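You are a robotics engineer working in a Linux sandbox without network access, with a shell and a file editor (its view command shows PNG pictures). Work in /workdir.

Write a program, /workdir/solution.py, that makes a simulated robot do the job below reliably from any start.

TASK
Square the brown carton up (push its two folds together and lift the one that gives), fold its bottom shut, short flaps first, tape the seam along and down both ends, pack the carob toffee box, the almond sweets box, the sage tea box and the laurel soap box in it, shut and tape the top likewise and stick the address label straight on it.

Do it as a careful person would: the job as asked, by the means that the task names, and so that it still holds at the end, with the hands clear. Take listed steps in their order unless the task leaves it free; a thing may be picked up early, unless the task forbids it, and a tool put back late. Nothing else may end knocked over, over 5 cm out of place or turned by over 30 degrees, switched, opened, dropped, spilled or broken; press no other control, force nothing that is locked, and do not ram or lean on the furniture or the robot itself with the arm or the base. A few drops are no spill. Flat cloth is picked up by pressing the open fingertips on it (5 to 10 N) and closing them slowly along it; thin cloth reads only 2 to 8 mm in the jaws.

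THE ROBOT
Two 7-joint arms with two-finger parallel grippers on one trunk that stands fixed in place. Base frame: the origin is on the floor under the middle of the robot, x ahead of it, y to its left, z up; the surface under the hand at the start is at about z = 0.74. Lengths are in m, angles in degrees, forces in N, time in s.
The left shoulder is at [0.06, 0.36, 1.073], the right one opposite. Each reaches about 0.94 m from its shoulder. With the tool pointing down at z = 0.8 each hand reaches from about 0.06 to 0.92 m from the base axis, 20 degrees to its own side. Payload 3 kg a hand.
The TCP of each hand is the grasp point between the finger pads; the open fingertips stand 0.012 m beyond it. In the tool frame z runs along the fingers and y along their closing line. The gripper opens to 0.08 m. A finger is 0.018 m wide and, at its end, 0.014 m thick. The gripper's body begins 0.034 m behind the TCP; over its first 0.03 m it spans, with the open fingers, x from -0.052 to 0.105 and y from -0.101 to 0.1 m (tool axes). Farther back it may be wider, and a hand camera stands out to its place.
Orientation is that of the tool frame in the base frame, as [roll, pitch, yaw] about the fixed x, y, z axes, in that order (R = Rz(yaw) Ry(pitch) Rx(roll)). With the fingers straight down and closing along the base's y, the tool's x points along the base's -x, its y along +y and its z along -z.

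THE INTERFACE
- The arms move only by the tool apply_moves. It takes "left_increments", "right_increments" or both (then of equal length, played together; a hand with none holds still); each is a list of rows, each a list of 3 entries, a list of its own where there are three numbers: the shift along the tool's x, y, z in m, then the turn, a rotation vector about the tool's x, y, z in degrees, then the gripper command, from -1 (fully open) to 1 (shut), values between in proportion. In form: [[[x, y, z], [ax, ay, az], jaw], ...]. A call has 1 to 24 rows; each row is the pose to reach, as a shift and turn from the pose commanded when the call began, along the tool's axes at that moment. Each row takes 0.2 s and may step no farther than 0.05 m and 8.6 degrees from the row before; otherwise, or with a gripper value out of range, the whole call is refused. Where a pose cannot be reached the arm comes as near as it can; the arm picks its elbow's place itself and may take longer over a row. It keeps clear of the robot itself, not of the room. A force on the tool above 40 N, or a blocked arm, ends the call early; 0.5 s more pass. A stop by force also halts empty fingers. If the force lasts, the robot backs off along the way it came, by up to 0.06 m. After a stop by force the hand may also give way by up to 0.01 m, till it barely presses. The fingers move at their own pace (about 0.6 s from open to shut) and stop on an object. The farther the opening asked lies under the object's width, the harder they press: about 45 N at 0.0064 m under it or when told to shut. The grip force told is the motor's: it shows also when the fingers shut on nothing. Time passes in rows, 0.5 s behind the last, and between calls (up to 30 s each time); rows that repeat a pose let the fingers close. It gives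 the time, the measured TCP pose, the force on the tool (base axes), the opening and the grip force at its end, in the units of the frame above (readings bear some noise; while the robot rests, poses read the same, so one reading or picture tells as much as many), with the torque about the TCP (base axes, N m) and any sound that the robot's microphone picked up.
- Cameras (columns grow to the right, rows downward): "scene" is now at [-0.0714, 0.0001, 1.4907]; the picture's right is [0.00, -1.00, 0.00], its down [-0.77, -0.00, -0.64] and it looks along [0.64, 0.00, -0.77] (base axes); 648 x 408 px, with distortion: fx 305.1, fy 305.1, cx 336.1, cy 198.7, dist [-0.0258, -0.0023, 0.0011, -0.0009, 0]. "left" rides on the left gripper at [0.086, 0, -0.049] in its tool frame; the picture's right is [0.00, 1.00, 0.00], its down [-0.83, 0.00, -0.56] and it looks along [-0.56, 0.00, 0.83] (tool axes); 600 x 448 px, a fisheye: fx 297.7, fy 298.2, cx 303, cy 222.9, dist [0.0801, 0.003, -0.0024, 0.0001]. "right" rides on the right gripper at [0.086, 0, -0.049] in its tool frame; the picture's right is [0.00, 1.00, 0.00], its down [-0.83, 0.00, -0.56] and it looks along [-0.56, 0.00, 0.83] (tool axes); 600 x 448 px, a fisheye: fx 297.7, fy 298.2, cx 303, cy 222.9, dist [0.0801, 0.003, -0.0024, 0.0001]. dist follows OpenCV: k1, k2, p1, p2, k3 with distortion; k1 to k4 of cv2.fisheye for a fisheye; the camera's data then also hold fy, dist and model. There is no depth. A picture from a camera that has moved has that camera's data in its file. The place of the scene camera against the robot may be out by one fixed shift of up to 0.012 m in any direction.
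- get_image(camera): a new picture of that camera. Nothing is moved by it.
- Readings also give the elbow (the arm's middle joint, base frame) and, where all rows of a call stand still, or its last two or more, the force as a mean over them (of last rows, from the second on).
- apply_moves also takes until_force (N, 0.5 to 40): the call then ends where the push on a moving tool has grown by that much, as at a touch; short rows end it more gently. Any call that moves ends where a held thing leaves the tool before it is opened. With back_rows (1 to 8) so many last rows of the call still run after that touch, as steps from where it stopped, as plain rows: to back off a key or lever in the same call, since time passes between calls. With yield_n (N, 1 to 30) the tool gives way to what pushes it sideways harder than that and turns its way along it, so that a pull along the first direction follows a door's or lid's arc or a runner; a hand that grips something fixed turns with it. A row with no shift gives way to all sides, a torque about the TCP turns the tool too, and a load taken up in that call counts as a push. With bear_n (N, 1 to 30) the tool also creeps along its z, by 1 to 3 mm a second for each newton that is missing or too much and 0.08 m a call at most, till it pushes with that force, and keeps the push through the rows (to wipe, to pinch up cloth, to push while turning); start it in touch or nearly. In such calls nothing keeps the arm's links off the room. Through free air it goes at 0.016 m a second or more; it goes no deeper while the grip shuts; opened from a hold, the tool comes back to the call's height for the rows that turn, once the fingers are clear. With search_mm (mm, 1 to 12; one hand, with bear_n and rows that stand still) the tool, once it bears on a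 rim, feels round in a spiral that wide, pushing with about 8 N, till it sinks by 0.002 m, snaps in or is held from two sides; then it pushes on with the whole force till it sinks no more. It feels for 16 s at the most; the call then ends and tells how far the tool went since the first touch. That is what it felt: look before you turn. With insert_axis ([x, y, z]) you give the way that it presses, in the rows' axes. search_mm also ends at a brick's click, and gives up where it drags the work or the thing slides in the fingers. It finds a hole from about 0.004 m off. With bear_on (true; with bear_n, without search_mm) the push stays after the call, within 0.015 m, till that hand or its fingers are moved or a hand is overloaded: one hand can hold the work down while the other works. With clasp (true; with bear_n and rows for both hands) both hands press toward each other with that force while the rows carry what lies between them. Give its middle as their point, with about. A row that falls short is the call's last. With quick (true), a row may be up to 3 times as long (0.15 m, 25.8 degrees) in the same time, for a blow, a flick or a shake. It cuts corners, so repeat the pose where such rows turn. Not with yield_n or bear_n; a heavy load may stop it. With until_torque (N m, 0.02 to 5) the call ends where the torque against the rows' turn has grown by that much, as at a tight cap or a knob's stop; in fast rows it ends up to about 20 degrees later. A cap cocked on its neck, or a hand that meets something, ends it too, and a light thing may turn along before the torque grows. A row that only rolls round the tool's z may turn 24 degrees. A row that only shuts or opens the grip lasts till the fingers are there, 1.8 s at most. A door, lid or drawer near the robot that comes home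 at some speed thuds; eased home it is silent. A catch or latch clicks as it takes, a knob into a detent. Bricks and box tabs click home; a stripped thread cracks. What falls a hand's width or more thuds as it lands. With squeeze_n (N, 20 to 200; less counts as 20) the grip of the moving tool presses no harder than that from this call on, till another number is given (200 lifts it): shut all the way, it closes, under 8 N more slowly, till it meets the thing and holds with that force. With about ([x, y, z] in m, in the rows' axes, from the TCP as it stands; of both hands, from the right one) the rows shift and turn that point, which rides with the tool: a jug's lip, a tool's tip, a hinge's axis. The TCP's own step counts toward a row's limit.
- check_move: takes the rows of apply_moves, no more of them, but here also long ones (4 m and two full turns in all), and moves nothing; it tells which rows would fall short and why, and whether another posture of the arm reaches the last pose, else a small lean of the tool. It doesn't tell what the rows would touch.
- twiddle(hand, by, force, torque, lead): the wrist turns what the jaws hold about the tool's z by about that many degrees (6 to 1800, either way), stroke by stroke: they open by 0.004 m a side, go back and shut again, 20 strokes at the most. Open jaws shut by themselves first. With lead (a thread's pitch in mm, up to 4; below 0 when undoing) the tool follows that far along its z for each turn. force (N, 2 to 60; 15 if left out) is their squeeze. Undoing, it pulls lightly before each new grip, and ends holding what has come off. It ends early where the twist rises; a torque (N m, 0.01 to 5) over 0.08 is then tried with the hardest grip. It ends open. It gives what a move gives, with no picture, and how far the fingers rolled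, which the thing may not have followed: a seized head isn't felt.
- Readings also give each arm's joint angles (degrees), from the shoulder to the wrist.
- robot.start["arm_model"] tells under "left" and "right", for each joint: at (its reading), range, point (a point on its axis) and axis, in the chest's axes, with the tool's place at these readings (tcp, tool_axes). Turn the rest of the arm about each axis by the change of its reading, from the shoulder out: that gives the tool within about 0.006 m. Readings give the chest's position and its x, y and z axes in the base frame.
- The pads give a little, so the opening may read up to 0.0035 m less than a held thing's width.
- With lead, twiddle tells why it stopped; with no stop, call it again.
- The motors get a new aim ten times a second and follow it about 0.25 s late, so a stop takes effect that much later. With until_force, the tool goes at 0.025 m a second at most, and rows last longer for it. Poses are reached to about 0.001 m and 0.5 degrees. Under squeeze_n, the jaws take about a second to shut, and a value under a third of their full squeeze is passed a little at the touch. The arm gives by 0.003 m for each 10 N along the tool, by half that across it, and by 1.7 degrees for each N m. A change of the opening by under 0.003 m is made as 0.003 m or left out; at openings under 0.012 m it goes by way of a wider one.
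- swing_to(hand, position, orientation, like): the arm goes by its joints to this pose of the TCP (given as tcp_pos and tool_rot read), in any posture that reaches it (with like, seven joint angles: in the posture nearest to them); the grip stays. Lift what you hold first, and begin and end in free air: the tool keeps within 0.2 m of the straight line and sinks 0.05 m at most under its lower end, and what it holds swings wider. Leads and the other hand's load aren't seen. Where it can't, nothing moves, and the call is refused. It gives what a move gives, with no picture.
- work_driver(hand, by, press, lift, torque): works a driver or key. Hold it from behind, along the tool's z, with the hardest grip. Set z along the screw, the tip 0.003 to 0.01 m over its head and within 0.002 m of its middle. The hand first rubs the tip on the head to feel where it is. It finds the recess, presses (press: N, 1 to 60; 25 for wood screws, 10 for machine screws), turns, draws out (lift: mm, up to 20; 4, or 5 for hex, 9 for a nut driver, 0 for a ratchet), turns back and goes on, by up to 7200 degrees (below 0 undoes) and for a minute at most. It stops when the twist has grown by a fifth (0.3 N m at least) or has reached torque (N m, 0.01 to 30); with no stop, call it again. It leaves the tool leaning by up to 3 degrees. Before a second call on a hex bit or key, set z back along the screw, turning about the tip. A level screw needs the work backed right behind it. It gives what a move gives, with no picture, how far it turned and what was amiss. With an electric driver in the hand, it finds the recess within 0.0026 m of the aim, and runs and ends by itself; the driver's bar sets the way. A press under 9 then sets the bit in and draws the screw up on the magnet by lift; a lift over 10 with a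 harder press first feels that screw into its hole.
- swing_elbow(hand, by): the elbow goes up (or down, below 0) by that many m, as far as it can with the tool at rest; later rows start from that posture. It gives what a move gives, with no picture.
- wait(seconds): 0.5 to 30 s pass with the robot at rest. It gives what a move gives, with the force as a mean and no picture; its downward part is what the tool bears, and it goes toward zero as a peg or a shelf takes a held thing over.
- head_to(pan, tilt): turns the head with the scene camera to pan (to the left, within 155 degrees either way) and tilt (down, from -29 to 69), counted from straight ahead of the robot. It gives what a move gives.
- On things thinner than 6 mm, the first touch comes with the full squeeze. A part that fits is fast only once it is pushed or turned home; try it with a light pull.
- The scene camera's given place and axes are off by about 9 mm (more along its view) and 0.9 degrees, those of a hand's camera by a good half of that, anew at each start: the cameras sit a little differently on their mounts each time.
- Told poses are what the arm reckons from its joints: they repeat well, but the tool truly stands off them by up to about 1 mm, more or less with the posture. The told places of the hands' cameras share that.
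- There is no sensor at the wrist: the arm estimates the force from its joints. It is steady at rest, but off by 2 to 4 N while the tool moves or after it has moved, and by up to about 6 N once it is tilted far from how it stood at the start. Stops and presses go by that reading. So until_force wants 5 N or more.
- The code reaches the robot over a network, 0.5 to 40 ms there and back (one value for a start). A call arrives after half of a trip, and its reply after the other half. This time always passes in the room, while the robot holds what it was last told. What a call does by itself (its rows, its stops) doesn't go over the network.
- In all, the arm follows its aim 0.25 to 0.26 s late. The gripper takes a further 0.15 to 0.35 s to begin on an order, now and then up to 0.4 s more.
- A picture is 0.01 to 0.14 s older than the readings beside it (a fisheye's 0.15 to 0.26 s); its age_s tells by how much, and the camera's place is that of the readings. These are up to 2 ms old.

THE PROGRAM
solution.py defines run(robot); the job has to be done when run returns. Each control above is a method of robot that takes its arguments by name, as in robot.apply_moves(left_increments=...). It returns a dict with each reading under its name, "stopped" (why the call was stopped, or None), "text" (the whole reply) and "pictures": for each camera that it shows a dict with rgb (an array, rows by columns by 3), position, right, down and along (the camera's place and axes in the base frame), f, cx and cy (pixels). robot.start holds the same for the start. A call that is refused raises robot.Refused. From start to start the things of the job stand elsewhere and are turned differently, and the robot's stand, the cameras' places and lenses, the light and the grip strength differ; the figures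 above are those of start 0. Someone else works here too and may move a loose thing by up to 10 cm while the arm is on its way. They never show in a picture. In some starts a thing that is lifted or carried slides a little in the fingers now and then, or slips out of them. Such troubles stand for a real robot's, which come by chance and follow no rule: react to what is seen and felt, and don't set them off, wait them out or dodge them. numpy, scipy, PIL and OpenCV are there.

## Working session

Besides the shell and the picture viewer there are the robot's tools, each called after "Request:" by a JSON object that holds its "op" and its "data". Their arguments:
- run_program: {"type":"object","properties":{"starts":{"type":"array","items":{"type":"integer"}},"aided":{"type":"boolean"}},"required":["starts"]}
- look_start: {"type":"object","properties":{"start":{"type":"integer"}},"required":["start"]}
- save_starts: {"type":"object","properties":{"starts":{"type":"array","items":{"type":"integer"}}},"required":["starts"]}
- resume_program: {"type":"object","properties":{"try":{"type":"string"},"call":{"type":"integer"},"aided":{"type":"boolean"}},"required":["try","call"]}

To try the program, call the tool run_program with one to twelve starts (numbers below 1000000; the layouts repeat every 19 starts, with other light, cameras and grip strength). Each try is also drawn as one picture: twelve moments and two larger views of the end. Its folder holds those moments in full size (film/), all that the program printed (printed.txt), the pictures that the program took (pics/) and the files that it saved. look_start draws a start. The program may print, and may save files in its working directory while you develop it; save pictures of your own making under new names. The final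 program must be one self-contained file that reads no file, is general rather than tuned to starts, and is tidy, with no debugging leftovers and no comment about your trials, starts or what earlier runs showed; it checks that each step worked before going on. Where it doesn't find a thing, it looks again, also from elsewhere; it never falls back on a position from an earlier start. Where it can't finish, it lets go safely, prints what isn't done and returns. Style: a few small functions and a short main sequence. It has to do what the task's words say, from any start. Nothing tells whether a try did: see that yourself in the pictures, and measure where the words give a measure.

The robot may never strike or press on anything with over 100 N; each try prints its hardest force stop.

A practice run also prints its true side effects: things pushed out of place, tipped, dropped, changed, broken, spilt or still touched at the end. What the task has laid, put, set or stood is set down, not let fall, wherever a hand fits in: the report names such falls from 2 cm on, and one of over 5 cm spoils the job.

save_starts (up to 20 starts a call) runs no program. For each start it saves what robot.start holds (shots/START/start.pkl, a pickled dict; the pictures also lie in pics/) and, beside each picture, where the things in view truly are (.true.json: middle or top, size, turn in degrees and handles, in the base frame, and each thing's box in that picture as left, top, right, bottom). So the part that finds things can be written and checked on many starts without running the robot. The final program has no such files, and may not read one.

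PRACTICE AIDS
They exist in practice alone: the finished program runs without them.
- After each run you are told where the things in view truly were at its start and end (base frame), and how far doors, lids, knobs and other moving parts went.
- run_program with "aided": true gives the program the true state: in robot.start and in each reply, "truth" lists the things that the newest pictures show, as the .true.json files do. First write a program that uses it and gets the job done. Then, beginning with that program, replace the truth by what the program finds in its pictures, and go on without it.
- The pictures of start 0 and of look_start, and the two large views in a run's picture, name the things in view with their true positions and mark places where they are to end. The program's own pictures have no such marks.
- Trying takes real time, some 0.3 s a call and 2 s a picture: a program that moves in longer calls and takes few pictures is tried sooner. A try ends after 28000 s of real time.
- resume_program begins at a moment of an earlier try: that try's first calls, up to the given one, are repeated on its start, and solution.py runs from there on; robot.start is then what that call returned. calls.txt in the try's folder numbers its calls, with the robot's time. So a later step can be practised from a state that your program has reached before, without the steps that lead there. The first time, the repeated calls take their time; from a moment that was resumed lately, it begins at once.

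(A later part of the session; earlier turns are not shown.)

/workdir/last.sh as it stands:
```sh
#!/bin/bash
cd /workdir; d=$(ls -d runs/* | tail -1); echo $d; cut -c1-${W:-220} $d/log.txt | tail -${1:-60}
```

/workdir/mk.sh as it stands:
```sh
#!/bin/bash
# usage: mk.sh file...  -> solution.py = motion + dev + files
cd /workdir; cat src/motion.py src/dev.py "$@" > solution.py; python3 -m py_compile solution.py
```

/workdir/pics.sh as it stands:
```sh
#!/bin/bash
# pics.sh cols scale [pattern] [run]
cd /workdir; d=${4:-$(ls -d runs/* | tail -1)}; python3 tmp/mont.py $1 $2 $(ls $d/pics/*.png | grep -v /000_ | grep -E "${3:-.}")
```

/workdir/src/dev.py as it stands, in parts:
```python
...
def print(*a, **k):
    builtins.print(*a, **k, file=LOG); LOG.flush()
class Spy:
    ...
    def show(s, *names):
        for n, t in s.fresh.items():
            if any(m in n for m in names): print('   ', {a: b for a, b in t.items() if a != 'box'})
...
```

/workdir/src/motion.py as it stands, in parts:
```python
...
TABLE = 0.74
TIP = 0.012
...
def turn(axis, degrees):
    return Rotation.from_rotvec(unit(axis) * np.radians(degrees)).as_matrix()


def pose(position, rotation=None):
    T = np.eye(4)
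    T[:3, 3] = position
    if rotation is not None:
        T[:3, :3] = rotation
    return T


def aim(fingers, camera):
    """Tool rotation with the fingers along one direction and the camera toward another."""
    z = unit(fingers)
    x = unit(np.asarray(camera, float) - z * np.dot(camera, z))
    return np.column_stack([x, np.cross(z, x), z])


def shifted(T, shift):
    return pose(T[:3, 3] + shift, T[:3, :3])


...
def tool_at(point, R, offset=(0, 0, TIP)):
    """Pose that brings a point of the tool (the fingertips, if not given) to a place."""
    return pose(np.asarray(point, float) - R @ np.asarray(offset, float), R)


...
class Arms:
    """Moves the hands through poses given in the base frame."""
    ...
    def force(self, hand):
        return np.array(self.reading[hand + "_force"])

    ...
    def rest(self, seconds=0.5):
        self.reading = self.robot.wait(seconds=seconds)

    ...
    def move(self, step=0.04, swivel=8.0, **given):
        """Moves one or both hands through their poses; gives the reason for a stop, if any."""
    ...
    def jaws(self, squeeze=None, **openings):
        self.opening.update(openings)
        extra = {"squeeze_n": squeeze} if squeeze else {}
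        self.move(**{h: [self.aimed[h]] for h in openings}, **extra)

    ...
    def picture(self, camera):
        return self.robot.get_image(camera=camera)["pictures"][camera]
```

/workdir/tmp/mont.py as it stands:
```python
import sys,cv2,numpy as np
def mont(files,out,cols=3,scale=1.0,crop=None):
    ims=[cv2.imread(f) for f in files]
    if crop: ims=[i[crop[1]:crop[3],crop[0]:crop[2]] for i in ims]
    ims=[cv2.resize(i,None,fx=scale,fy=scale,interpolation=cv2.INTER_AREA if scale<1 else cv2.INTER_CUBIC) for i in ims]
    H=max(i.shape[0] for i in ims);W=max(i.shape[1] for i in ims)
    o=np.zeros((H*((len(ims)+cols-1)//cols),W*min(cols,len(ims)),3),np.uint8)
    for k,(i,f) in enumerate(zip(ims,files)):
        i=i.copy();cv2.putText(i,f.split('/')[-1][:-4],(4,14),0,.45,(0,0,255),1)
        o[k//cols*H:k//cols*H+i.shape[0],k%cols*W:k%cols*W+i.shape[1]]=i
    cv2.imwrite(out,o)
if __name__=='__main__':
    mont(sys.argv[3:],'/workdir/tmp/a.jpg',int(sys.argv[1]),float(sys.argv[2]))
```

Request:
{"op": "resume_program", "data": {"try": "runs/003_start4", "call": 29, "aided": true}}

```text
start 4: the program ran to its end; ended at 63 s after 18 calls; force stops 0; side effects: pp carton right is still touched; pp carton left is still touched; picture: runs/007_start4/film.png
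truly, at the start (base frame, m): brown carton middle [0.405, -0.125, 0.742], turned -90.0 degrees; carob toffee box middle [0.296, 0.278, 0.756], turned 166.0 degrees; brown carton inside top [0.365, -0.125, 0.818], turned -90.0 degrees; almond sweets box middle [0.301, 0.123, 0.758], turned -172.0 degrees; sage tea box middle [0.426, 0.055, 0.76], turned -107.0 degrees; laurel soap box middle [0.419, 0.171, 0.755], turned 22.0 degrees; address label middle [0.535, 0.13, 0.815], turned -90.0 degrees; brown carton back top flap middle [0.489, -0.275, 0.751], turned to 0.0 degrees (shut 90.0, open 0.0); brown carton front top flap middle [0.489, -0.125, 0.742], turned to 0.0 degrees (shut 90.0, open 0.0); brown carton back wall middle [0.405, -0.275, 0.751], turned to 178.0 degrees (shut 90.0, open 0.0); brown carton left top flap middle [0.485, -0.1, 0.748], turned to 0.0 degrees (shut 90.0, open 0.0); brown carton left wall middle [0.405, -0.1, 0.748], turned to 2.0 degrees (shut 90.0, open 0.0); leaflet middle [0.809, -0.2, 0.873], turned -90.0 degrees; brown carton back bottom flap middle [0.321, -0.275, 0.751], turned to 0.0 degrees (shut 90.0, open 0.0); label feeder middle [0.561, 0.13, 0.777], turned -90.0 degrees; brown carton front bottom flap middle [0.321, -0.125, 0.742], turned to 0.0 degrees (shut 90.0, open 0.0)
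truly, at the end (base frame, m): brown carton middle [0.404, -0.124, 0.742], turned -90.0 degrees; carob toffee box middle [0.296, 0.278, 0.756], turned 166.0 degrees; brown carton inside top [0.364, -0.124, 0.818], turned -90.0 degrees; almond sweets box middle [0.42, 0.371, 0.758], turned -180.0 degrees; sage tea box middle [0.52, 0.331, 0.76], turned 0.0 degrees; laurel soap box middle [0.62, 0.33, 0.755], turned 0.0 degrees; address label middle [0.535, 0.13, 0.815], turned -90.0 degrees; brown carton left wall middle [0.404, -0.074, 0.799], turned to 46.5 degrees (shut 90.0, open 0.0); brown carton right wall middle [0.403, -0.277, 0.797], turned to 46.5 degrees (shut 90.0, open 0.0); brown carton left top flap middle [0.484, -0.074, 0.799], turned to 0.0 degrees (shut 90.0, open 0.0); brown carton back wall middle [0.403, -0.227, 0.854], turned to 133.5 degrees (shut 90.0, open 0.0); brown carton left bottom flap middle [0.324, -0.074, 0.799], turned to 0.0 degrees (shut 90.0, open 0.0); brown carton right top flap middle [0.483, -0.277, 0.797], turned to -0.0 degrees (shut 90.0, open 0.0); brown carton right bottom flap middle [0.323, -0.277, 0.797], turned to -0.0 degrees (shut 90.0, open 0.0); brown carton back top flap middle [0.487, -0.227, 0.854], turned to 0.0 degrees (shut 90.0, open 0.0); brown carton back bottom flap middle [0.32, -0.227, 0.854], turned to 0.0 degrees (shut 90.0, open 0.0)
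truly, parts that move: brown carton back top flap turns from 90 (shut) to 0 (open) degrees: 0 at the start, 0 to 0 on the way, 0 at the end; brown carton front top flap turns from 90 (shut) to 0 (open) degrees: 0 at the start, 0 to 0.1 on the way, 0.1 at the end; brown carton back wall turns from 90 (shut) to 0 (open) degrees: 178 at the start, 91.9 to 178 on the way, 133.5 at the end; brown carton left top flap turns from 90 (shut) to 0 (open) degrees: 0 at the start, 0 to 0 on the way, 0 at the end; brown carton left wall turns from 90 (shut) to 0 (open) degrees: 2 at the start, 2 to 88.1 on the way, 46.5 at the end; brown carton back bottom flap turns from 90 (shut) to 0 (open) degrees: 0 at the start, 0 to 0 on the way, 0 at the end; brown carton front bottom flap turns from 90 (shut) to 0 (open) degrees: 0 at the start, 0 to 0.1 on the way, 0.1 at the end; brown carton right wall turns from 90 (shut) to 0 (open) degrees: 2 at the start, 2 to 88.1 on the way, 46.5 at the end
```

```bash
cd /workdir; ./last.sh; ./pics.sh 2 1
```

```text
runs/007_start4
#1 46s wait L[0.405 -0.013 0.754] F[0.4 6.3 0.3] w40 R[0.405 -0.381 0.754] F[-1.0 -8.6 1.2] w40 bb0.0 bt0.0 bw178.0 lb0.0 lt0.0 lw2.0 rb-0.0 rt-0.0 rw2.0
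#2 47s apply L[0.406 -0.011 0.754] F[0.1 13.2 2.6] w40 R[0.405 -0.378 0.754] F[0.2 -19.9 3.4] w40 bb0.0 bt0.0 bw178.0 lb0.0 lt0.0 lw2.0 rb-0.0 rt-0.0 rw2.0
#3 48s apply L[0.406 -0.006 0.754] F[-0.5 24.1 5.7] w40 R[0.405 -0.373 0.760] F[-2.3 -28.3 0.5] w40 bb0.0 bt0.0 bw175.7 fb0.0 lb0.0 lt0.0 lw4.3 rb-0.0 rt-0.0 rw4.3
#4 49s apply L[0.406 -0.005 0.754] F[-0.4 26.3 6.2] w40 R[0.406 -0.372 0.766] F[-0.4 -29.9 1.7] w40 bb0.0 bt0.0 bw173.7 fb0.0 lb0.0 lt0.0 lw6.4 rb-0.0 rt-0.0 rw6.4
#5 50s apply L[0.406 -0.006 0.753] F[0.4 24.9 5.2] w40 R[0.406 -0.371 0.776] F[-0.4 -22.1 2.1] w40 bb0.0 bt0.0 bw168.9 fb0.0 lb0.0 lt0.0 lw11.1 rb-0.0 rt-0.0 rw11.1
#6 51s apply L[0.406 -0.010 0.754] F[1.9 17.9 2.5] w40 R[0.405 -0.372 0.788] F[-0.4 -13.3 1.4] w40 bb0.0 bt0.0 bw164.3 fb0.0 lb0.0 lt0.0 lw15.8 rb-0.0 rt-0.0 rw15.8
#7 52s apply L[0.405 -0.012 0.754] F[1.0 10.9 0.3] w40 R[0.405 -0.371 0.807] F[0.1 -8.3 2.0] w40 bt0.0 bw159.4 fb0.0 ft0.0 lb0.0 lt0.0 lw20.6 rb-0.0 rt-0.0 rw20.6
#8 53s apply L[0.406 -0.013 0.754] F[-0.3 6.9 -1.8] w40 R[0.405 -0.359 0.833] F[-0.5 -5.4 1.0] w40 bt0.0 bw147.4 fb0.1 ft0.1 lb0.0 lt0.0 lw32.6 rb-0.0 rt-0.0 rw32.6
#9 54s apply L[0.406 -0.013 0.756] F[0.2 3.8 -1.8] w40 R[0.405 -0.334 0.862] F[-0.4 -3.2 1.4] w40 bb0.0 bt0.0 bw129.9 fb0.1 lb0.0 lt0.0 lw50.1 rb-0.0 rt-0.0 rw50.1
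#10 55s apply L[0.405 -0.011 0.756] F[0.9 2.5 -0.7] w40 R[0.405 -0.302 0.883] F[-0.4 -2.9 1.2] w40 bb0.0 bt0.0 bw114.3 fb0.1 lb0.0 lt0.0 lw65.7 rb-0.0 rt-0.0 rw65.7
#11 57s apply L[0.406 -0.009 0.758] F[-1.2 5.8 1.4] w40 R[0.405 -0.264 0.895] F[1.1 -6.0 2.8] w40 bb0.0 bt0.0 bw97.2 fb0.1 lb0.0 lt0.0 lw82.8 rb-0.0 rt-0.0 rw82.8
#12 58s apply L[0.406 -0.007 0.756] F[0.3 12.3 -2.4] w40 R[0.405 -0.241 0.898] F[0.1 -14.3 4.8] w40 bb0.0 bt0.0 bw92.0 fb0.1 lb0.0 lt0.0 lw88.1 rb-0.0 rt-0.0 rw88.0
#13 pic scene bb0.0 bt0.0 bw91.9 fb0.1 ft0.1 lb0.0 lt0.0 lw88.1 rb-0.0 rt-0.0 rw88.1
    {'name': 'brown carton right wall', 'centre': [0.406, -0.234, 0.868], 'moves': 'turns', 'axis': [-1.0, 0.0, 0.0], 'pivot': [0.406, -0.249, 0.794], 'now': 88.1, 'shut_open': [90.0, 0.0]}
    {'name': 'brown carton left wall', 'centre': [0.406, -0.037, 0.816], 'moves': 'turns', 'axis': [-1.0, 0.0, 0.0], 'pivot': [0.406, -0.022, 0.89], 'now': 88.1, 'shut_open': [90.0, 0.0]}
    {'name': 'brown carton back wall', 'centre': [0.406, -0.119, 0.917], 'moves': 'turns', 'axis': [-1.0, 0.0, 0.0], 'pivot': [0.406, -0.216, 0.94], 'now': 91.9, 'shut_open': [90.0, 0.0]}
#14 59s apply R[0.405 -0.268 0.895] F[0.1 -2.0 -0.3] w40 bb0.0 bt0.0 bw107.4 fb0.1 ft0.1 lb0.0 lt0.0 lw72.6 rb0.0 rt-0.0 rw72.6
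#15 60s apply R[0.405 -0.293 0.888] F[-0.2 -1.4 1.6] w40 bb0.0 bt0.0 bw122.1 fb0.1 ft0.1 lb0.0 lt0.0 lw57.9 rb-0.0 rt-0.0 rw57.9
#16 61s apply R[0.405 -0.317 0.877] F[-0.1 -2.5 0.8] w40 bb0.0 bt0.0 bw123.7 fb0.1 ft0.1 lb0.0 lt0.0 lw56.3 rb-0.0 rt-0.0 rw56.3
#17 62s apply R[0.405 -0.339 0.862] F[-0.4 -1.7 0.4] w40 bb0.0 bt0.0 bw133.4 fb0.1 ft0.1 lb0.0 lt0.0 lw46.6 rb-0.0 rt-0.0 rw46.6
#18 pic scene bb0.0 bt0.0 bw133.4 ft0.1 lb0.0 lt0.0 lw46.6 rb-0.0 rt-0.0 rw46.6
END 18
```

View /workdir/tmp/a.jpg

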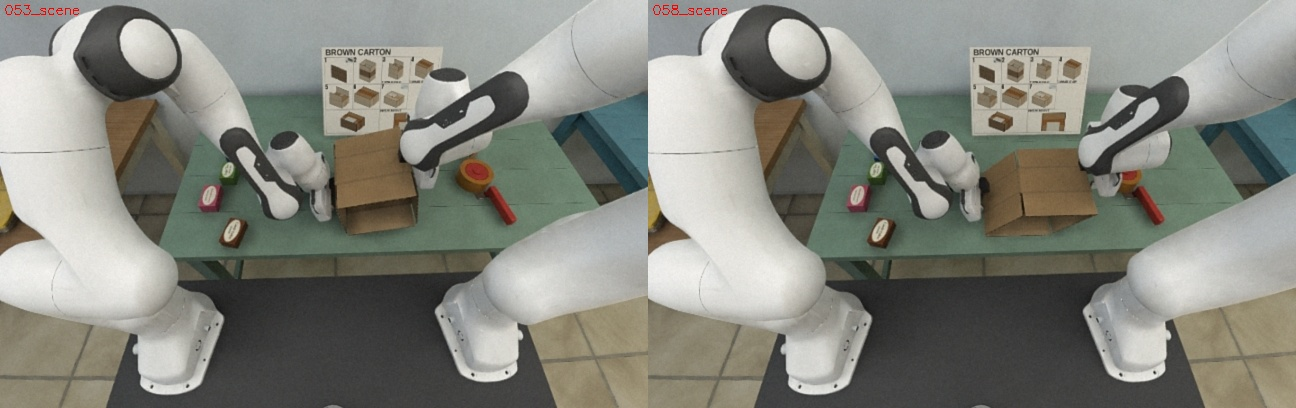

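```bash
cd /workdir
cat > exp/e2.py <<'EOF'
def main(r):
    a=Arms(r); a.opening.update(left=.04,right=.04)
    RL=aim(-Z,Y); RR=aim(-Z,-Y)
    A=np.array([.405,-.0155-.009-.002,TABLE])
    a.aimed['left']=pose([.405,-.015,.754],RL); a.aimed['right']=pose([.405,-.3765,.754],RR)
    B=A-Y*.2+Z*.004
    def right(th,press=0,low=0):
        t=np.radians(th)
        C=B+.15*np.array([0,-np.cos(t),np.sin(t)])
        return tool_at(C-Z*(.009+low)-Y*(.011+.002*np.sin(t)-press),RR)
    def left(tilt):
        return tool_at(A+Z*.002+Y*.020,turn(X,-tilt)@RL,(.009,0,TIP))
    a.move(left=left(0),right=right(2.5,.017),step=.004)
    for th,p in ((5,.024),(7,.026),(11,.022),(16,.015),(24,.009),(35,.006),(50,.005),(65,.004),(78,.004)):
        a.move(left=left(np.clip((th-30)/1.5,0,23)),right=right(th,p),step=.01)
    r.show('wall')
    a.jaws(right=.02)
    a.move(right=right(78,.004,.025),step=.01)
    for low in np.arange(.027,.045,.002):
        a.move(right=right(78,.004,low))
        if a.force('right')[2]>8: break
    print('low',low)
    r.show('wall')
    a.picture('scene')
    a.move(left=shifted(a.aimed['left'],Y*.12+Z*.06))
    for th in (85,92,100,110,120,135,125,115,105,95,90):
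        a.move(right=right(th,.004,low if th<105 else low-.002),step=.01)
    r.show('wall')
    a.move(right=shifted(a.aimed['right'],-Y*.02+Z*.08),step=.01)
    a.rest(5);a.rest(10)
    r.show('wall')
    a.picture('scene')
EOF
./mk.sh exp/e2.py
```

```text
(no output)
```

Request:
{"op": "resume_program", "data": {"try": "runs/003_start4", "call": 29, "aided": true}}

```text
start 4: the program ran to its end; ended at 93 s after 33 calls; force stops 0; side effects: none; picture: runs/008_start4/film.png
truly, at the start (base frame, m): brown carton middle [0.405, -0.125, 0.742], turned -90.0 degrees; carob toffee box middle [0.296, 0.278, 0.756], turned 166.0 degrees; brown carton inside top [0.365, -0.125, 0.818], turned -90.0 degrees; almond sweets box middle [0.301, 0.123, 0.758], turned -172.0 degrees; sage tea box middle [0.426, 0.055, 0.76], turned -107.0 degrees; laurel soap box middle [0.419, 0.171, 0.755], turned 22.0 degrees; address label middle [0.535, 0.13, 0.815], turned -90.0 degrees; brown carton back top flap middle [0.489, -0.275, 0.751], turned to 0.0 degrees (shut 90.0, open 0.0); brown carton front top flap middle [0.489, -0.125, 0.742], turned to 0.0 degrees (shut 90.0, open 0.0); brown carton back wall middle [0.405, -0.275, 0.751], turned to 178.0 degrees (shut 90.0, open 0.0); brown carton left top flap middle [0.485, -0.1, 0.748], turned to 0.0 degrees (shut 90.0, open 0.0); brown carton left wall middle [0.405, -0.1, 0.748], turned to 2.0 degrees (shut 90.0, open 0.0); leaflet middle [0.809, -0.2, 0.873], turned -90.0 degrees; brown carton back bottom flap middle [0.321, -0.275, 0.751], turned to 0.0 degrees (shut 90.0, open 0.0); label feeder middle [0.561, 0.13, 0.777], turned -90.0 degrees; brown carton front bottom flap middle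 [0.321, -0.125, 0.742], turned to 0.0 degrees (shut 90.0, open 0.0)
truly, at the end (base frame, m): brown carton middle [0.386, -0.011, 0.742], turned -88.0 degrees; carob toffee box middle [0.296, 0.278, 0.756], turned 166.0 degrees; brown carton inside top [0.347, -0.013, 0.818], turned -88.0 degrees; almond sweets box middle [0.42, 0.371, 0.758], turned -180.0 degrees; sage tea box middle [0.52, 0.331, 0.76], turned 0.0 degrees; address label middle [0.535, 0.13, 0.815], turned -90.0 degrees; brown carton left wall middle [0.385, 0.022, 0.777], turned to 25.3 degrees (shut 90.0, open 0.0); brown carton left top flap middle [0.465, 0.024, 0.777], turned to 0.0 degrees (shut 90.0, open 0.0); brown carton left bottom flap middle [0.305, 0.019, 0.777], turned to 0.0 degrees (shut 90.0, open 0.0); brown carton front top flap middle [0.47, -0.009, 0.742], turned to 0.3 degrees (shut 90.0, open 0.0); label feeder middle [0.561, 0.13, 0.777], turned -90.0 degrees; brown carton back wall middle [0.391, -0.147, 0.81], turned to 154.7 degrees (shut 90.0, open 0.0); brown carton front bottom flap middle [0.302, -0.014, 0.742], turned to 0.1 degrees (shut 90.0, open 0.0); brown carton right wall middle [0.392, -0.18, 0.774], turned to 25.3 degrees (shut 90.0, open 0.0); brown carton back top flap middle [0.475, -0.144, 0.81], turned to 0.0 degrees (shut 90.0, open 0.0); brown carton back bottom flap middle [0.307, -0.15, 0.81], turned to 0.0 degrees (shut 90.0, open 0.0)
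truly, parts that move: brown carton back top flap turns from 90 (shut) to 0 (open) degrees: 0 at the start, 0 to 0 on the way, 0 at the end; brown carton front top flap turns from 90 (shut) to 0 (open) degrees: 0 at the start, 0 to 0.3 on the way, 0.3 at the end; brown carton back wall turns from 90 (shut) to 0 (open) degrees: 178 at the start, 94.3 to 178 on the way, 154.7 at the end; brown carton left top flap turns from 90 (shut) to 0 (open) degrees: 0 at the start, 0 to 0 on the way, 0 at the end; brown carton left wall turns from 90 (shut) to 0 (open) degrees: 2 at the start, 2 to 85.7 on the way, 25.3 at the end; brown carton back bottom flap turns from 90 (shut) to 0 (open) degrees: 0 at the start, 0 to 0 on the way, 0 at the end; brown carton front bottom flap turns from 90 (shut) to 0 (open) degrees: 0 at the start, 0 to 0.1 on the way, 0.1 at the end; brown carton right wall turns from 90 (shut) to 0 (open) degrees: 2 at the start, 2 to 85.7 on the way, 25.3 at the end
```

```bash
cd /workdir; ./last.sh 48 | sed -E 's/ [bflr][bt]-?0\.[0-9]//g; s/.moves.*pivot/ pivot/'; ./pics.sh 2 1
```

```text
runs/008_start4
#1 46s wait L[0.405 -0.013 0.754] F[0.4 6.3 0.3] w40 R[0.405 -0.381 0.754] F[-1.0 -8.6 1.2] w40 bw178.0 lw2.0 rw2.0
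#2 47s apply L[0.406 -0.011 0.754] F[-0.6 14.1 3.3] w40 R[0.405 -0.378 0.754] F[-1.6 -19.3 4.2] w40 bw178.0 lw2.0 rw2.0
#3 48s apply L[0.406 -0.007 0.754] F[-0.5 23.2 5.5] w40 R[0.405 -0.373 0.760] F[-1.7 -28.1 0.3] w40 bw175.8 lw4.2 rw4.2
#4 49s apply L[0.406 -0.006 0.754] F[-0.4 25.4 5.4] w40 R[0.405 -0.372 0.766] F[-0.9 -29.8 2.2] w40 bw173.6 lw6.4 rw6.4
#5 50s apply L[0.406 -0.006 0.753] F[0.2 24.6 4.4] w40 R[0.405 -0.371 0.776] F[-0.5 -22.0 2.0] w40 bw168.9 lw11.1 rw11.1
#6 51s apply L[0.406 -0.010 0.754] F[1.4 17.6 2.4] w40 R[0.405 -0.372 0.788] F[-0.4 -13.2 1.3] w40 bw164.2 lw15.8 rw15.8
#7 52s apply L[0.405 -0.012 0.754] F[1.2 11.1 0.5] w40 R[0.405 -0.371 0.807] F[0.1 -8.5 1.7] w40 bw159.3 lw20.7 rw20.7
#8 53s apply L[0.405 -0.013 0.754] F[0.3 6.9 -2.1] w40 R[0.405 -0.359 0.833] F[-0.9 -5.7 1.0] w40 bw146.8 lw33.2 rw33.2
#9 54s apply L[0.406 -0.012 0.756] F[0.4 3.0 -1.9] w40 R[0.405 -0.334 0.862] F[-0.5 -2.7 1.2] w40 bw129.3 lw50.7 rw50.7
#10 55s apply L[0.406 -0.010 0.757] F[0.5 2.1 -1.5] w40 R[0.405 -0.302 0.884] F[-0.7 -3.0 1.6] w40 bw114.3 lw65.7 rw65.7
#11 57s apply L[0.406 -0.009 0.758] F[0.4 4.2 0.1] w40 R[0.405 -0.269 0.894] F[0.2 -5.6 1.2] w40 bw101.9 lw78.2 rw78.2
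    {'name': 'brown carton left wall', 'centre': [0.405, -0.04, 0.818],  pivot': [0.405, -0.057, 0.891], 'now': 78.2, 'shut_open': [90.0, 0.0]}
    {'name': 'brown carton right wall', 'centre': [0.405, -0.243, 0.817],  pivot': [0.405, -0.226, 0.744], 'now': 78.2, 'shut_open': [90.0, 0.0]}
    {'name': 'brown carton back wall', 'centre': [0.405, -0.157, 0.893],  pivot': [0.405, -0.257, 0.891], 'now': 101.9, 'shut_open': [90.0, 0.0]}
#12 58s apply R[0.405 -0.270 0.894] F[0.5 -5.2 0.9] w20 bw100.8 lw79.2 rw79.2
#13 59s apply R[0.405 -0.270 0.870] F[-1.1 -6.7 3.8] w20 bw102.0 lw78.1 rw78.1
#14 60s apply R[0.406 -0.270 0.869] F[-1.1 -6.1 5.1] w20 bw101.6 lw78.4 rw78.4
#15 60s apply R[0.406 -0.270 0.867] F[-0.8 -6.4 6.9] w20 bw101.8 lw78.2 rw78.2
#16 61s apply R[0.406 -0.270 0.867] F[-1.1 -7.3 9.2] w20 bw101.7 lw78.4 rw78.4
low 0.030999999999999996
    {'name': 'brown carton right wall', 'centre': [0.399, -0.242, 0.817],  pivot': [0.4, -0.225, 0.743], 'now': 78.4, 'shut_open': [90.0, 0.0]}
    {'name': 'brown carton left wall', 'centre': [0.404, -0.038, 0.818],  pivot': [0.403, -0.055, 0.891], 'now': 78.4, 'shut_open': [90.0, 0.0]}
    {'name': 'brown carton back wall', 'centre': [0.401, -0.155, 0.892],  pivot': [0.399, -0.255, 0.89], 'now': 101.7, 'shut_open': [90.0, 0.0]}
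#17 pic scene bw101.7 lw78.4 rw78.4
#18 62s apply L[0.405 0.109 0.816] F[0.3 -0.2 -0.2] w40 bw101.6 lw78.4 rw78.4
#19 63s apply R[0.406 -0.250 0.870] F[0.2 -3.6 11.8] w20 bw94.3 lw85.7 rw85.7
#20 64s apply R[0.405 -0.232 0.866] F[-1.1 -2.6 -0.5] w20 bw147.3 lw32.7 rw32.7
#21 65s apply R[0.405 -0.212 0.863] F[0.5 -1.0 0.4] w20 bw148.1 lw31.9 rw31.9
#22 66s apply R[0.405 -0.187 0.859] F[0.4 -2.2 0.6] w20 bw148.1 lw31.9 rw31.9
#23 68s apply R[0.405 -0.162 0.848] F[1.5 -1.5 1.1] w20 bw148.1 lw31.9 rw31.9
#24 69s apply R[0.405 -0.131 0.824] F[0.2 -2.5 2.5] w20 bw154.7 lw25.3 rw25.3
#25 70s apply R[0.404 -0.152 0.841] F[-0.1 -0.8 1.9] w20 bw154.7 lw25.3 rw25.3
#26 71s apply R[0.405 -0.175 0.854] F[0.3 -0.4 -1.0] w20 bw154.7 lw25.3 rw25.3
#27 72s apply R[0.405 -0.199 0.862] F[-0.7 0.4 0.6] w20 bw154.7 lw25.3 rw25.3
#28 73s apply R[0.405 -0.225 0.866] F[1.6 0.2 1.7] w20 bw154.7 lw25.3 rw25.3
#29 74s apply R[0.405 -0.238 0.865] F[-0.1 0.1 2.3] w20 bw154.7 lw25.3 rw25.3
    {'name': 'brown carton left wall', 'centre': [0.385, 0.022, 0.777],  pivot': [0.387, -0.047, 0.808], 'now': 25.3, 'shut_open': [90.0, 0.0]}
    {'name': 'brown carton back wall', 'centre': [0.391, -0.147, 0.81],  pivot': [0.395, -0.247, 0.808], 'now': 154.7, 'shut_open': [90.0, 0.0]}
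    {'name': 'brown carton right wall', 'centre': [0.392, -0.18, 0.774],  pivot': [0.39, -0.111, 0.743], 'now': 25.3, 'shut_open': [90.0, 0.0]}
#30 77s apply R[0.405 -0.258 0.946] F[-1.9 -1.5 0.6] w20 bw154.7 lw25.3 rw25.3
#31 82s wait L[0.405 0.110 0.816] F[0.3 0.2 0.4] w40 R[0.405 -0.258 0.946] F[-1.5 -1.3 0.5] w20 bw154.7 lw25.3 rw25.3
#32 93s wait L[0.405 0.110 0.816] F[0.2 0.2 0.4] w40 R[0.405 -0.258 0.946] F[-1.5 -1.2 0.6] w20 bw154.7 lw25.3 rw25.3
    {'name': 'brown carton left wall', 'centre': [0.385, 0.022, 0.777],  pivot': [0.387, -0.047, 0.808], 'now': 25.3, 'shut_open': [90.0, 0.0]}
    {'name': 'brown carton back wall', 'centre': [0.391, -0.147, 0.81],  pivot': [0.395, -0.247, 0.808], 'now': 154.7, 'shut_open': [90.0, 0.0]}
    {'name': 'brown carton right wall', 'centre': [0.392, -0.18, 0.774],  pivot': [0.39, -0.111, 0.743], 'now': 25.3, 'shut_open': [90.0, 0.0]}
#33 pic scene bw154.7 lw25.3 rw25.3
END 33
```

View /workdir/tmp/a.jpg

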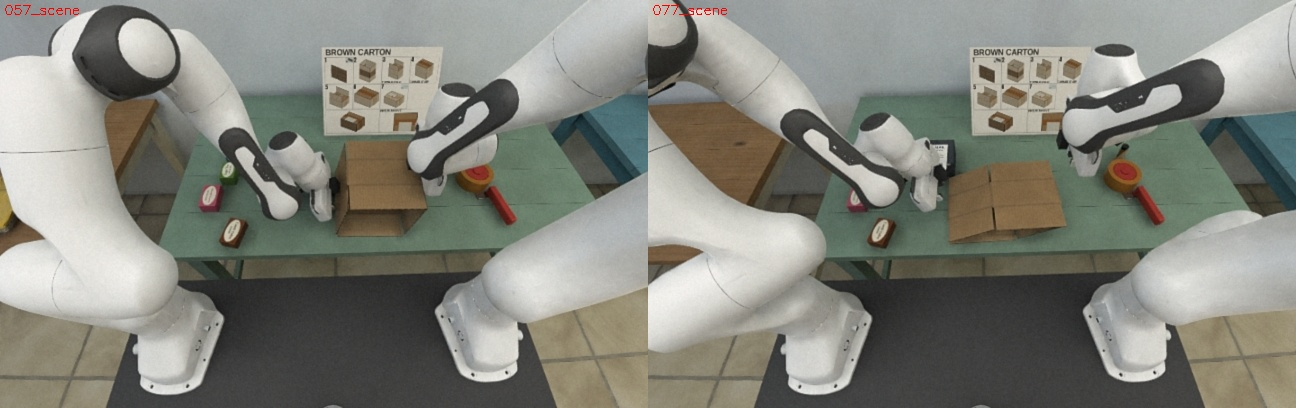

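```bash
cd /workdir; cat > last.sh <<'EOF'
#!/bin/bash
cd /workdir; d=$(ls -d runs/* | tail -1); echo $d; tail -${1:-60} $d/log.txt | sed -E "s/ [bflr][bt]-?0\.[0-9]//g; s/'moves': 'turns', //; s/, 'shut_open.*//; s/ (bw|rw)[0-9.]+//g; s/ apply//; s/'name': 'brown carton//" | cut -c1-${W:-200}
EOF
cat > exp/e2.py <<'EOF'
def main(r):
    a=Arms(r); a.opening.update(left=.04,right=.02)
    RR=aim(-Z,-Y)
    A=np.array([.405,-.0155-.009-.002,TABLE])
    B=A-Y*.2+Z*.004
    def right(th,press=0,low=0):
        t=np.radians(th)
        C=B+.15*np.array([0,-np.cos(t),np.sin(t)])
        return tool_at(C-Z*(.009+low)-Y*(.011+.002*np.sin(t)-press),RR)
    a.aimed['right']=right(78,.004,.031)
    a.move(right=right(78,.004,.036),step=.002)
    a.move(left=shifted(a.aimed['left'],Y*.12+Z*.06))
    for th,low in ((85,.036),(92,.036),(100,.035),(110,.033),(120,.031),(135,.03),(145,.03),(135,.03),(125,.03),(115,.03),(105,.03),(95,.03),(90,.028)):
        a.move(right=right(th,.004,low),step=.01)
    r.show('wall')
    a.move(right=shifted(a.aimed['right'],-Y*.02+Z*.08),step=.01)
    a.rest(10)
    r.show('wall')
    a.picture('scene')
EOF
./mk.sh exp/e2.py
```

```text
(no output)
```

Request:
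{"op": "resume_program", "data": {"try": "runs/008_start4", "call": 45, "aided": true}}

```text
start 4: the program ran to its end; ended at 92 s after 19 calls; force stops 0; side effects: none; picture: runs/009_start4/film.png
truly, at the start (base frame, m): brown carton middle [0.405, -0.125, 0.742], turned -90.0 degrees; carob toffee box middle [0.296, 0.278, 0.756], turned 166.0 degrees; brown carton inside top [0.365, -0.125, 0.818], turned -90.0 degrees; almond sweets box middle [0.301, 0.123, 0.758], turned -172.0 degrees; sage tea box middle [0.426, 0.055, 0.76], turned -107.0 degrees; laurel soap box middle [0.419, 0.171, 0.755], turned 22.0 degrees; address label middle [0.535, 0.13, 0.815], turned -90.0 degrees; brown carton back top flap middle [0.489, -0.275, 0.751], turned to 0.0 degrees (shut 90.0, open 0.0); brown carton front top flap middle [0.489, -0.125, 0.742], turned to 0.0 degrees (shut 90.0, open 0.0); brown carton back wall middle [0.405, -0.275, 0.751], turned to 178.0 degrees (shut 90.0, open 0.0); brown carton left top flap middle [0.485, -0.1, 0.748], turned to 0.0 degrees (shut 90.0, open 0.0); brown carton left wall middle [0.405, -0.1, 0.748], turned to 2.0 degrees (shut 90.0, open 0.0); leaflet middle [0.809, -0.2, 0.873], turned -90.0 degrees; brown carton back bottom flap middle [0.321, -0.275, 0.751], turned to 0.0 degrees (shut 90.0, open 0.0); label feeder middle [0.561, 0.13, 0.777], turned -90.0 degrees; brown carton front bottom flap middle [0.321, -0.125, 0.742], turned to 0.0 degrees (shut 90.0, open 0.0)
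truly, at the end (base frame, m): brown carton middle [0.398, -0.03, 0.742], turned -89.0 degrees; carob toffee box middle [0.296, 0.278, 0.756], turned 166.0 degrees; brown carton inside top [0.359, -0.031, 0.818], turned -89.0 degrees; almond sweets box middle [0.42, 0.371, 0.758], turned -180.0 degrees; sage tea box middle [0.52, 0.331, 0.76], turned 0.0 degrees; address label middle [0.535, 0.13, 0.815], turned -90.0 degrees; brown carton left wall middle [0.398, -0.001, 0.767], turned to 16.5 degrees (shut 90.0, open 0.0); brown carton left top flap middle [0.478, 0.0, 0.767], turned to -0.0 degrees (shut 90.0, open 0.0); brown carton left bottom flap middle [0.318, -0.003, 0.767], turned to 0.0 degrees (shut 90.0, open 0.0); label feeder middle [0.561, 0.13, 0.777], turned -90.0 degrees; brown carton front top flap middle [0.482, -0.028, 0.742], turned to 0.3 degrees (shut 90.0, open 0.0); brown carton back wall middle [0.401, -0.174, 0.788], turned to 163.5 degrees (shut 90.0, open 0.0); brown carton front bottom flap middle [0.314, -0.032, 0.742], turned to 0.1 degrees (shut 90.0, open 0.0); brown carton right wall middle [0.401, -0.203, 0.763], turned to 16.5 degrees (shut 90.0, open 0.0); brown carton back top flap middle [0.485, -0.172, 0.788], turned to 0.0 degrees (shut 90.0, open 0.0); brown carton back bottom flap middle [0.317, -0.175, 0.788], turned to 0.1 degrees (shut 90.0, open 0.0)
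truly, parts that move: brown carton back top flap turns from 90 (shut) to 0 (open) degrees: 0 at the start, 0 to 0 on the way, 0 at the end; brown carton front top flap turns from 90 (shut) to 0 (open) degrees: 0 at the start, 0 to 0.3 on the way, 0.3 at the end; brown carton back wall turns from 90 (shut) to 0 (open) degrees: 178 at the start, 100.8 to 178 on the way, 163.5 at the end; brown carton left top flap turns from 90 (shut) to 0 (open) degrees: 0 at the start, 0 to 0 on the way, -0 at the end; brown carton left wall turns from 90 (shut) to 0 (open) degrees: 2 at the start, 2 to 79.2 on the way, 16.5 at the end; brown carton back bottom flap turns from 90 (shut) to 0 (open) degrees: 0 at the start, 0 to 0.1 on the way, 0.1 at the end; brown carton front bottom flap turns from 90 (shut) to 0 (open) degrees: 0 at the start, 0 to 0.1 on the way, 0.1 at the end; brown carton right wall turns from 90 (shut) to 0 (open) degrees: 2 at the start, 2 to 79.2 on the way, 16.5 at the end
```

```bash
cd /workdir; ./last.sh 48; ./pics.sh 2 1
```

```text
runs/009_start4
#1 62s wait L[0.405 -0.008 0.758] F[-0.8 6.2 2.1] w40 R[0.406 -0.269 0.867] F[-0.9 -7.3 8.9] w20 lw78.4
#2 63s R[0.407 -0.270 0.866] F[-2.6 -9.5 20.5] w20 lw78.0
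#3 65s L[0.405 0.110 0.818] F[-0.1 -0.5 -0.1] w40 lw41.5
#4 66s R[0.405 -0.251 0.860] F[-0.5 -0.3 0.7] w20 lw31.1
#5 66s R[0.405 -0.232 0.861] F[0.1 -2.0 -0.1] w20 lw31.1
#6 68s R[0.405 -0.212 0.860] F[1.4 -1.6 1.1] w20 lw31.1
#7 69s R[0.405 -0.186 0.855] F[0.9 -1.8 1.0] w20 lw31.1
#8 70s R[0.405 -0.162 0.846] F[-0.8 -1.4 1.1] w20 lw31.1
#9 71s R[0.405 -0.132 0.823] F[0.3 -0.9 -0.5] w20 lw24.7
#10 72s R[0.405 -0.115 0.802] F[-0.5 -0.9 1.4] w20 lw16.4
#11 73s R[0.405 -0.131 0.822] F[1.5 0.1 1.6] w20 lw16.5
#12 74s R[0.405 -0.151 0.839] F[-1.0 -0.6 1.2] w20 lw16.5
#13 76s R[0.405 -0.174 0.853] F[0.3 -0.5 -0.1] w20 lw16.5
#14 77s R[0.404 -0.199 0.862] F[-1.5 -1.2 0.8] w20 lw16.5
#15 78s R[0.405 -0.225 0.867] F[0.9 -0.4 0.4] w20 lw16.5
#16 79s R[0.405 -0.238 0.869] F[-0.6 0.4 1.4] w20 lw16.5
    { back wall', 'centre': [0.401, -0.174, 0.788], 'axis': [-1.0, -0.02, 0.0], 'pivot': [0.403, -0.274, 0.786], 'now': 163.5
    { right wall', 'centre': [0.401, -0.203, 0.763], 'axis': [-1.0, -0.02, 0.0], 'pivot': [0.4, -0.13, 0.743], 'now': 16.5
    { left wall', 'centre': [0.398, -0.001, 0.767], 'axis': [-1.0, -0.02, 0.0], 'pivot': [0.399, -0.074, 0.786], 'now': 16.5
#17 81s R[0.405 -0.258 0.949] F[0.4 -0.4 -0.7] w20 lw16.5
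#18 92s wait L[0.406 0.109 0.818] F[0.0 0.5 0.4] w40 R[0.405 -0.258 0.949] F[0.4 -0.3 -0.5] w20 lw16.5
    { left wall', 'centre': [0.398, -0.001, 0.767], 'axis': [-1.0, -0.02, 0.0], 'pivot': [0.399, -0.074, 0.786], 'now': 16.5
    { back wall', 'centre': [0.401, -0.174, 0.788], 'axis': [-1.0, -0.02, 0.0], 'pivot': [0.403, -0.274, 0.786], 'now': 163.5
    { right wall', 'centre': [0.401, -0.203, 0.763], 'axis': [-1.0, -0.02, 0.0], 'pivot': [0.4, -0.13, 0.743], 'now': 16.5
#19 pic scene lw16.5
END 19
```

```bash
cd /workdir; cat > exp/e2.py <<'EOF'
def main(r):
    a=Arms(r); a.opening.update(left=.04,right=.02)
    RR=aim(-Z,-Y); RL=aim(-Z,Y)
    A=np.array([.405,-.0155-.009-.002,TABLE])
    B=A-Y*.2+Z*.004
    def right(th,press=0,low=0):
        t=np.radians(th)
        C=B+.15*np.array([0,-np.cos(t),np.sin(t)])
        return tool_at(C-Z*(.009+low)-Y*(.011+.002*np.sin(t)-press),RR)
    L0=tool_at(A+Z*.002+Y*.020,turn(X,-23)@RL,(.009,0,TIP))
    a.aimed['right']=right(78,.004,.031); a.aimed['left']=L0
    for th,low in ((84,.031),(90,.031),(96,.031),(102,.031),(108,.031)):
        a.move(right=right(th,.004,low),left=shifted(L0,Y*.091*(1/np.tan(np.radians(84))-1/np.tan(np.radians(th)))),step=.01)
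    r.show('wall')
    a.move(left=shifted(a.aimed['left'],Y*.12+Z*.06))
    for th,low in ((115,.031),(125,.031),(135,.03),(145,.03),(135,.03),(125,.03),(115,.03),(105,.03),(98,.03),(92,.028)):
        a.move(right=right(th,.004,low),step=.01)
    r.show('wall')
    a.move(right=shifted(a.aimed['right'],-Y*.06+Z*.01),step=.005)
    a.rest(10)
    r.show('wall')
    a.picture('scene')
EOF
./mk.sh exp/e2.py
```

```text
(no output)
```

Request:
{"op": "resume_program", "data": {"try": "runs/008_start4", "call": 45, "aided": true}}

```text
start 4: the program ran to its end; ended at 92 s after 20 calls; force stops 0; side effects: pp carton back is still touched; picture: runs/010_start4/film.png
truly, at the start (base frame, m): brown carton middle [0.405, -0.125, 0.742], turned -90.0 degrees; carob toffee box middle [0.296, 0.278, 0.756], turned 166.0 degrees; brown carton inside top [0.365, -0.125, 0.818], turned -90.0 degrees; almond sweets box middle [0.301, 0.123, 0.758], turned -172.0 degrees; sage tea box middle [0.426, 0.055, 0.76], turned -107.0 degrees; laurel soap box middle [0.419, 0.171, 0.755], turned 22.0 degrees; address label middle [0.535, 0.13, 0.815], turned -90.0 degrees; brown carton back top flap middle [0.489, -0.275, 0.751], turned to 0.0 degrees (shut 90.0, open 0.0); brown carton front top flap middle [0.489, -0.125, 0.742], turned to 0.0 degrees (shut 90.0, open 0.0); brown carton back wall middle [0.405, -0.275, 0.751], turned to 178.0 degrees (shut 90.0, open 0.0); brown carton left top flap middle [0.485, -0.1, 0.748], turned to 0.0 degrees (shut 90.0, open 0.0); brown carton left wall middle [0.405, -0.1, 0.748], turned to 2.0 degrees (shut 90.0, open 0.0); leaflet middle [0.809, -0.2, 0.873], turned -90.0 degrees; brown carton back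 bottom flap middle [0.321, -0.275, 0.751], turned to 0.0 degrees (shut 90.0, open 0.0); label feeder middle [0.561, 0.13, 0.777], turned -90.0 degrees; brown carton front bottom flap middle [0.321, -0.125, 0.742], turned to 0.0 degrees (shut 90.0, open 0.0)
truly, at the end (base frame, m): brown carton middle [0.388, -0.047, 0.764], turned -97.0 degrees; carob toffee box middle [0.296, 0.278, 0.756], turned 166.0 degrees; brown carton inside top [0.349, -0.026, 0.838], turned -97.0 degrees; almond sweets box middle [0.42, 0.371, 0.758], turned -180.0 degrees; address label middle [0.536, 0.145, 0.815], turned -96.0 degrees; brown carton left wall middle [0.405, 0.095, 0.805], turned to 112.9 degrees (shut 90.0, open 0.0); brown carton left bottom flap middle [0.325, 0.104, 0.804], turned to 1.4 degrees (shut 90.0, open 0.0); brown carton left top flap middle [0.484, 0.084, 0.807], turned to 1.7 degrees (shut 90.0, open 0.0); brown carton back wall middle [0.396, 0.04, 0.89], turned to 67.1 degrees (shut 90.0, open 0.0); brown carton back bottom flap middle [0.313, 0.051, 0.889], turned to -0.7 degrees (shut 90.0, open 0.0); brown carton back top flap middle [0.479, 0.03, 0.893], turned to -1.2 degrees (shut 90.0, open 0.0); label feeder middle [0.562, 0.142, 0.777], turned -96.0 degrees; brown carton right top flap middle [0.458, -0.112, 0.851], turned to 0.0 degrees (shut 90.0, open 0.0); brown carton right wall middle [0.379, -0.102, 0.849], turned to 112.9 degrees (shut 90.0, open 0.0); brown carton front bottom flap middle [0.304, -0.036, 0.763], turned to 1.1 degrees (shut 90.0, open 0.0); brown carton front top flap middle [0.471, -0.058, 0.766], turned to 0.3 degrees (shut 90.0, open 0.0)
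truly, parts that move: brown carton back top flap turns from 90 (shut) to 0 (open) degrees: 0 at the start, -6.2 to 0 on the way, -1.2 at the end; brown carton front top flap turns from 90 (shut) to 0 (open) degrees: 0 at the start, 0 to 0.3 on the way, 0.3 at the end; brown carton back wall turns from 90 (shut) to 0 (open) degrees: 178 at the start, 51.2 to 178 on the way, 67.1 at the end; brown carton left top flap turns from 90 (shut) to 0 (open) degrees: 0 at the start, 0 to 12.2 on the way, 1.7 at the end; brown carton left wall turns from 90 (shut) to 0 (open) degrees: 2 at the start, 2 to 128.8 on the way, 112.9 at the end; brown carton back bottom flap turns from 90 (shut) to 0 (open) degrees: 0 at the start, -0.7 to 0.1 on the way, -0.7 at the end; brown carton front bottom flap turns from 90 (shut) to 0 (open) degrees: 0 at the start, 0 to 1.1 on the way, 1.1 at the end; brown carton right wall turns from 90 (shut) to 0 (open) degrees: 78.4 at the start, 78.4 to 128.8 on the way, 112.9 at the end
```

```bash
cd /workdir; ./last.sh 48; ./pics.sh 2 1
```

```text
runs/010_start4
#1 62s wait L[0.405 -0.008 0.758] F[-0.8 6.2 2.1] w40 R[0.406 -0.269 0.867] F[-0.9 -7.3 8.9] w20 lw78.4
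#2 63s L[0.405 -0.005 0.759] F[-2.5 16.6 5.9] w40 R[0.407 -0.256 0.870] F[2.1 -13.5 11.3] w20 lw84.4
#3 64s L[0.406 0.002 0.758] F[-1.2 7.1 4.3] w40 R[0.405 -0.239 0.866] F[-1.2 -9.9 -0.2] w20 lw95.0
#4 65s L[0.406 0.010 0.756] F[-0.8 2.7 0.2] w40 R[0.404 -0.223 0.866] F[-1.7 -5.0 1.4] w20 lw108.6
#5 66s L[0.405 0.020 0.756] F[-0.1 4.7 -0.6] w40 R[0.405 -0.207 0.864] F[-0.6 -6.7 3.7] w20 lw117.3
#6 67s L[0.406 0.031 0.756] F[0.0 5.9 0.6] w40 R[0.405 -0.193 0.859] F[-0.4 -8.7 4.1] w20 lw126.8
    { right wall', 'centre': [0.404, -0.207, 0.808], 'axis': [-1.0, 0.0, 0.0], 'pivot': [0.404, -0.246, 0.743], 'now': 126.8
    { left wall', 'centre': [0.404, -0.005, 0.82], 'axis': [-1.0, 0.0, 0.0], 'pivot': [0.404, 0.034, 0.884], 'now': 126.8
    { back wall', 'centre': [0.404, -0.065, 0.879], 'axis': [-1.0, 0.0, 0.0], 'pivot': [0.404, -0.165, 0.87], 'now': 53.2
#7 68s L[0.406 0.148 0.817] F[-1.1 -2.0 -0.5] w40 lw95.5
#8 69s R[0.405 -0.174 0.852] F[0.4 -3.6 1.9] w20 lw96.1
#9 70s R[0.406 -0.150 0.844] F[-0.4 -0.8 13.3] w20 lw108.2
#10 71s R[0.406 -0.131 0.825] F[0.4 -0.6 3.9] w20 lt1.2 lw124.7
#11 72s R[0.405 -0.121 0.808] F[-3.4 -23.3 19.1] w20 bt-6.2 lb3.5 lt12.2 lw128.8
#12 74s R[0.405 -0.132 0.823] F[1.3 1.1 1.5] w20 bt-1.2 fb1.1 lb1.4 lt2.8 lw121.2
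#13 75s R[0.405 -0.152 0.840] F[-0.3 0.0 0.3] w20 bt-1.2 fb1.1 lb1.4 lt2.1 lw114.0
#14 76s R[0.405 -0.174 0.853] F[0.2 0.0 0.3] w20 bt-1.2 fb1.1 lb1.4 lt1.9 lw113.6
#15 77s R[0.405 -0.199 0.862] F[-0.3 0.0 0.8] w20 bt-1.2 fb1.1 lb1.4 lt1.9 lw113.3
#16 78s R[0.405 -0.217 0.866] F[0.5 -1.4 0.5] w20 bt-1.2 fb1.1 lb1.4 lt1.8 lw113.1
#17 79s R[0.405 -0.233 0.869] F[-0.4 -0.8 1.2] w20 bt-1.2 fb1.1 lb1.4 lt1.8 lw113.1
    { left wall', 'centre': [0.405, 0.095, 0.805], 'axis': [-0.99, 0.12, -0.02], 'pivot': [0.408, 0.137, 0.867], 'now': 113.1
    { back wall', 'centre': [0.396, 0.04, 0.89], 'axis': [-0.99, 0.12, -0.02], 'pivot': [0.383, -0.057, 0.909], 'now': 66.9
    { right wall', 'centre': [0.379, -0.102, 0.849], 'axis': [-0.99, 0.12, -0.02], 'pivot': [0.375, -0.143, 0.786], 'now': 113.1
#18 82s R[0.405 -0.293 0.879] F[0.1 -0.2 0.5] w20 bt-1.2 fb1.1 lb1.4 lt1.7 lw112.9
#19 92s wait L[0.406 0.149 0.817] F[0.1 1.3 -0.7] w40 R[0.405 -0.293 0.879] F[0.3 -0.2 0.3] w20 bt-1.2 fb1.1 lb1.4 lt1.7 lw112.9
    { left wall', 'centre': [0.405, 0.095, 0.805], 'axis': [-0.99, 0.13, -0.02], 'pivot': [0.408, 0.136, 0.867], 'now': 112.9
    { back wall', 'centre': [0.396, 0.04, 0.89], 'axis': [-0.99, 0.13, -0.02], 'pivot': [0.383, -0.057, 0.909], 'now': 67.1
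    { right wall', 'centre': [0.379, -0.102, 0.849], 'axis': [-0.99, 0.13, -0.02], 'pivot': [0.375, -0.144, 0.787], 'now': 112.9
#20 pic scene bt-1.2 fb1.1 lb1.4 lt1.7 lw112.9
END 20
```

```bash
cd /workdir
cat > exp/e2.py <<'EOF'
def main(r):
    a=Arms(r); a.opening.update(left=.04,right=.02)
    for k in range(7):
        a.move(right=shifted(a.aimed['right'],-Y*.015+Z*.006),step=.005)
    a.move(left=shifted(a.aimed['left'],Y*.03+Z*.03),right=shifted(a.aimed['right'],Z*.06))
    r.show('wall')
    a.rest(15)
    a.picture('scene')
EOF
./mk.sh exp/e2.py
```

```text
(no output)
```

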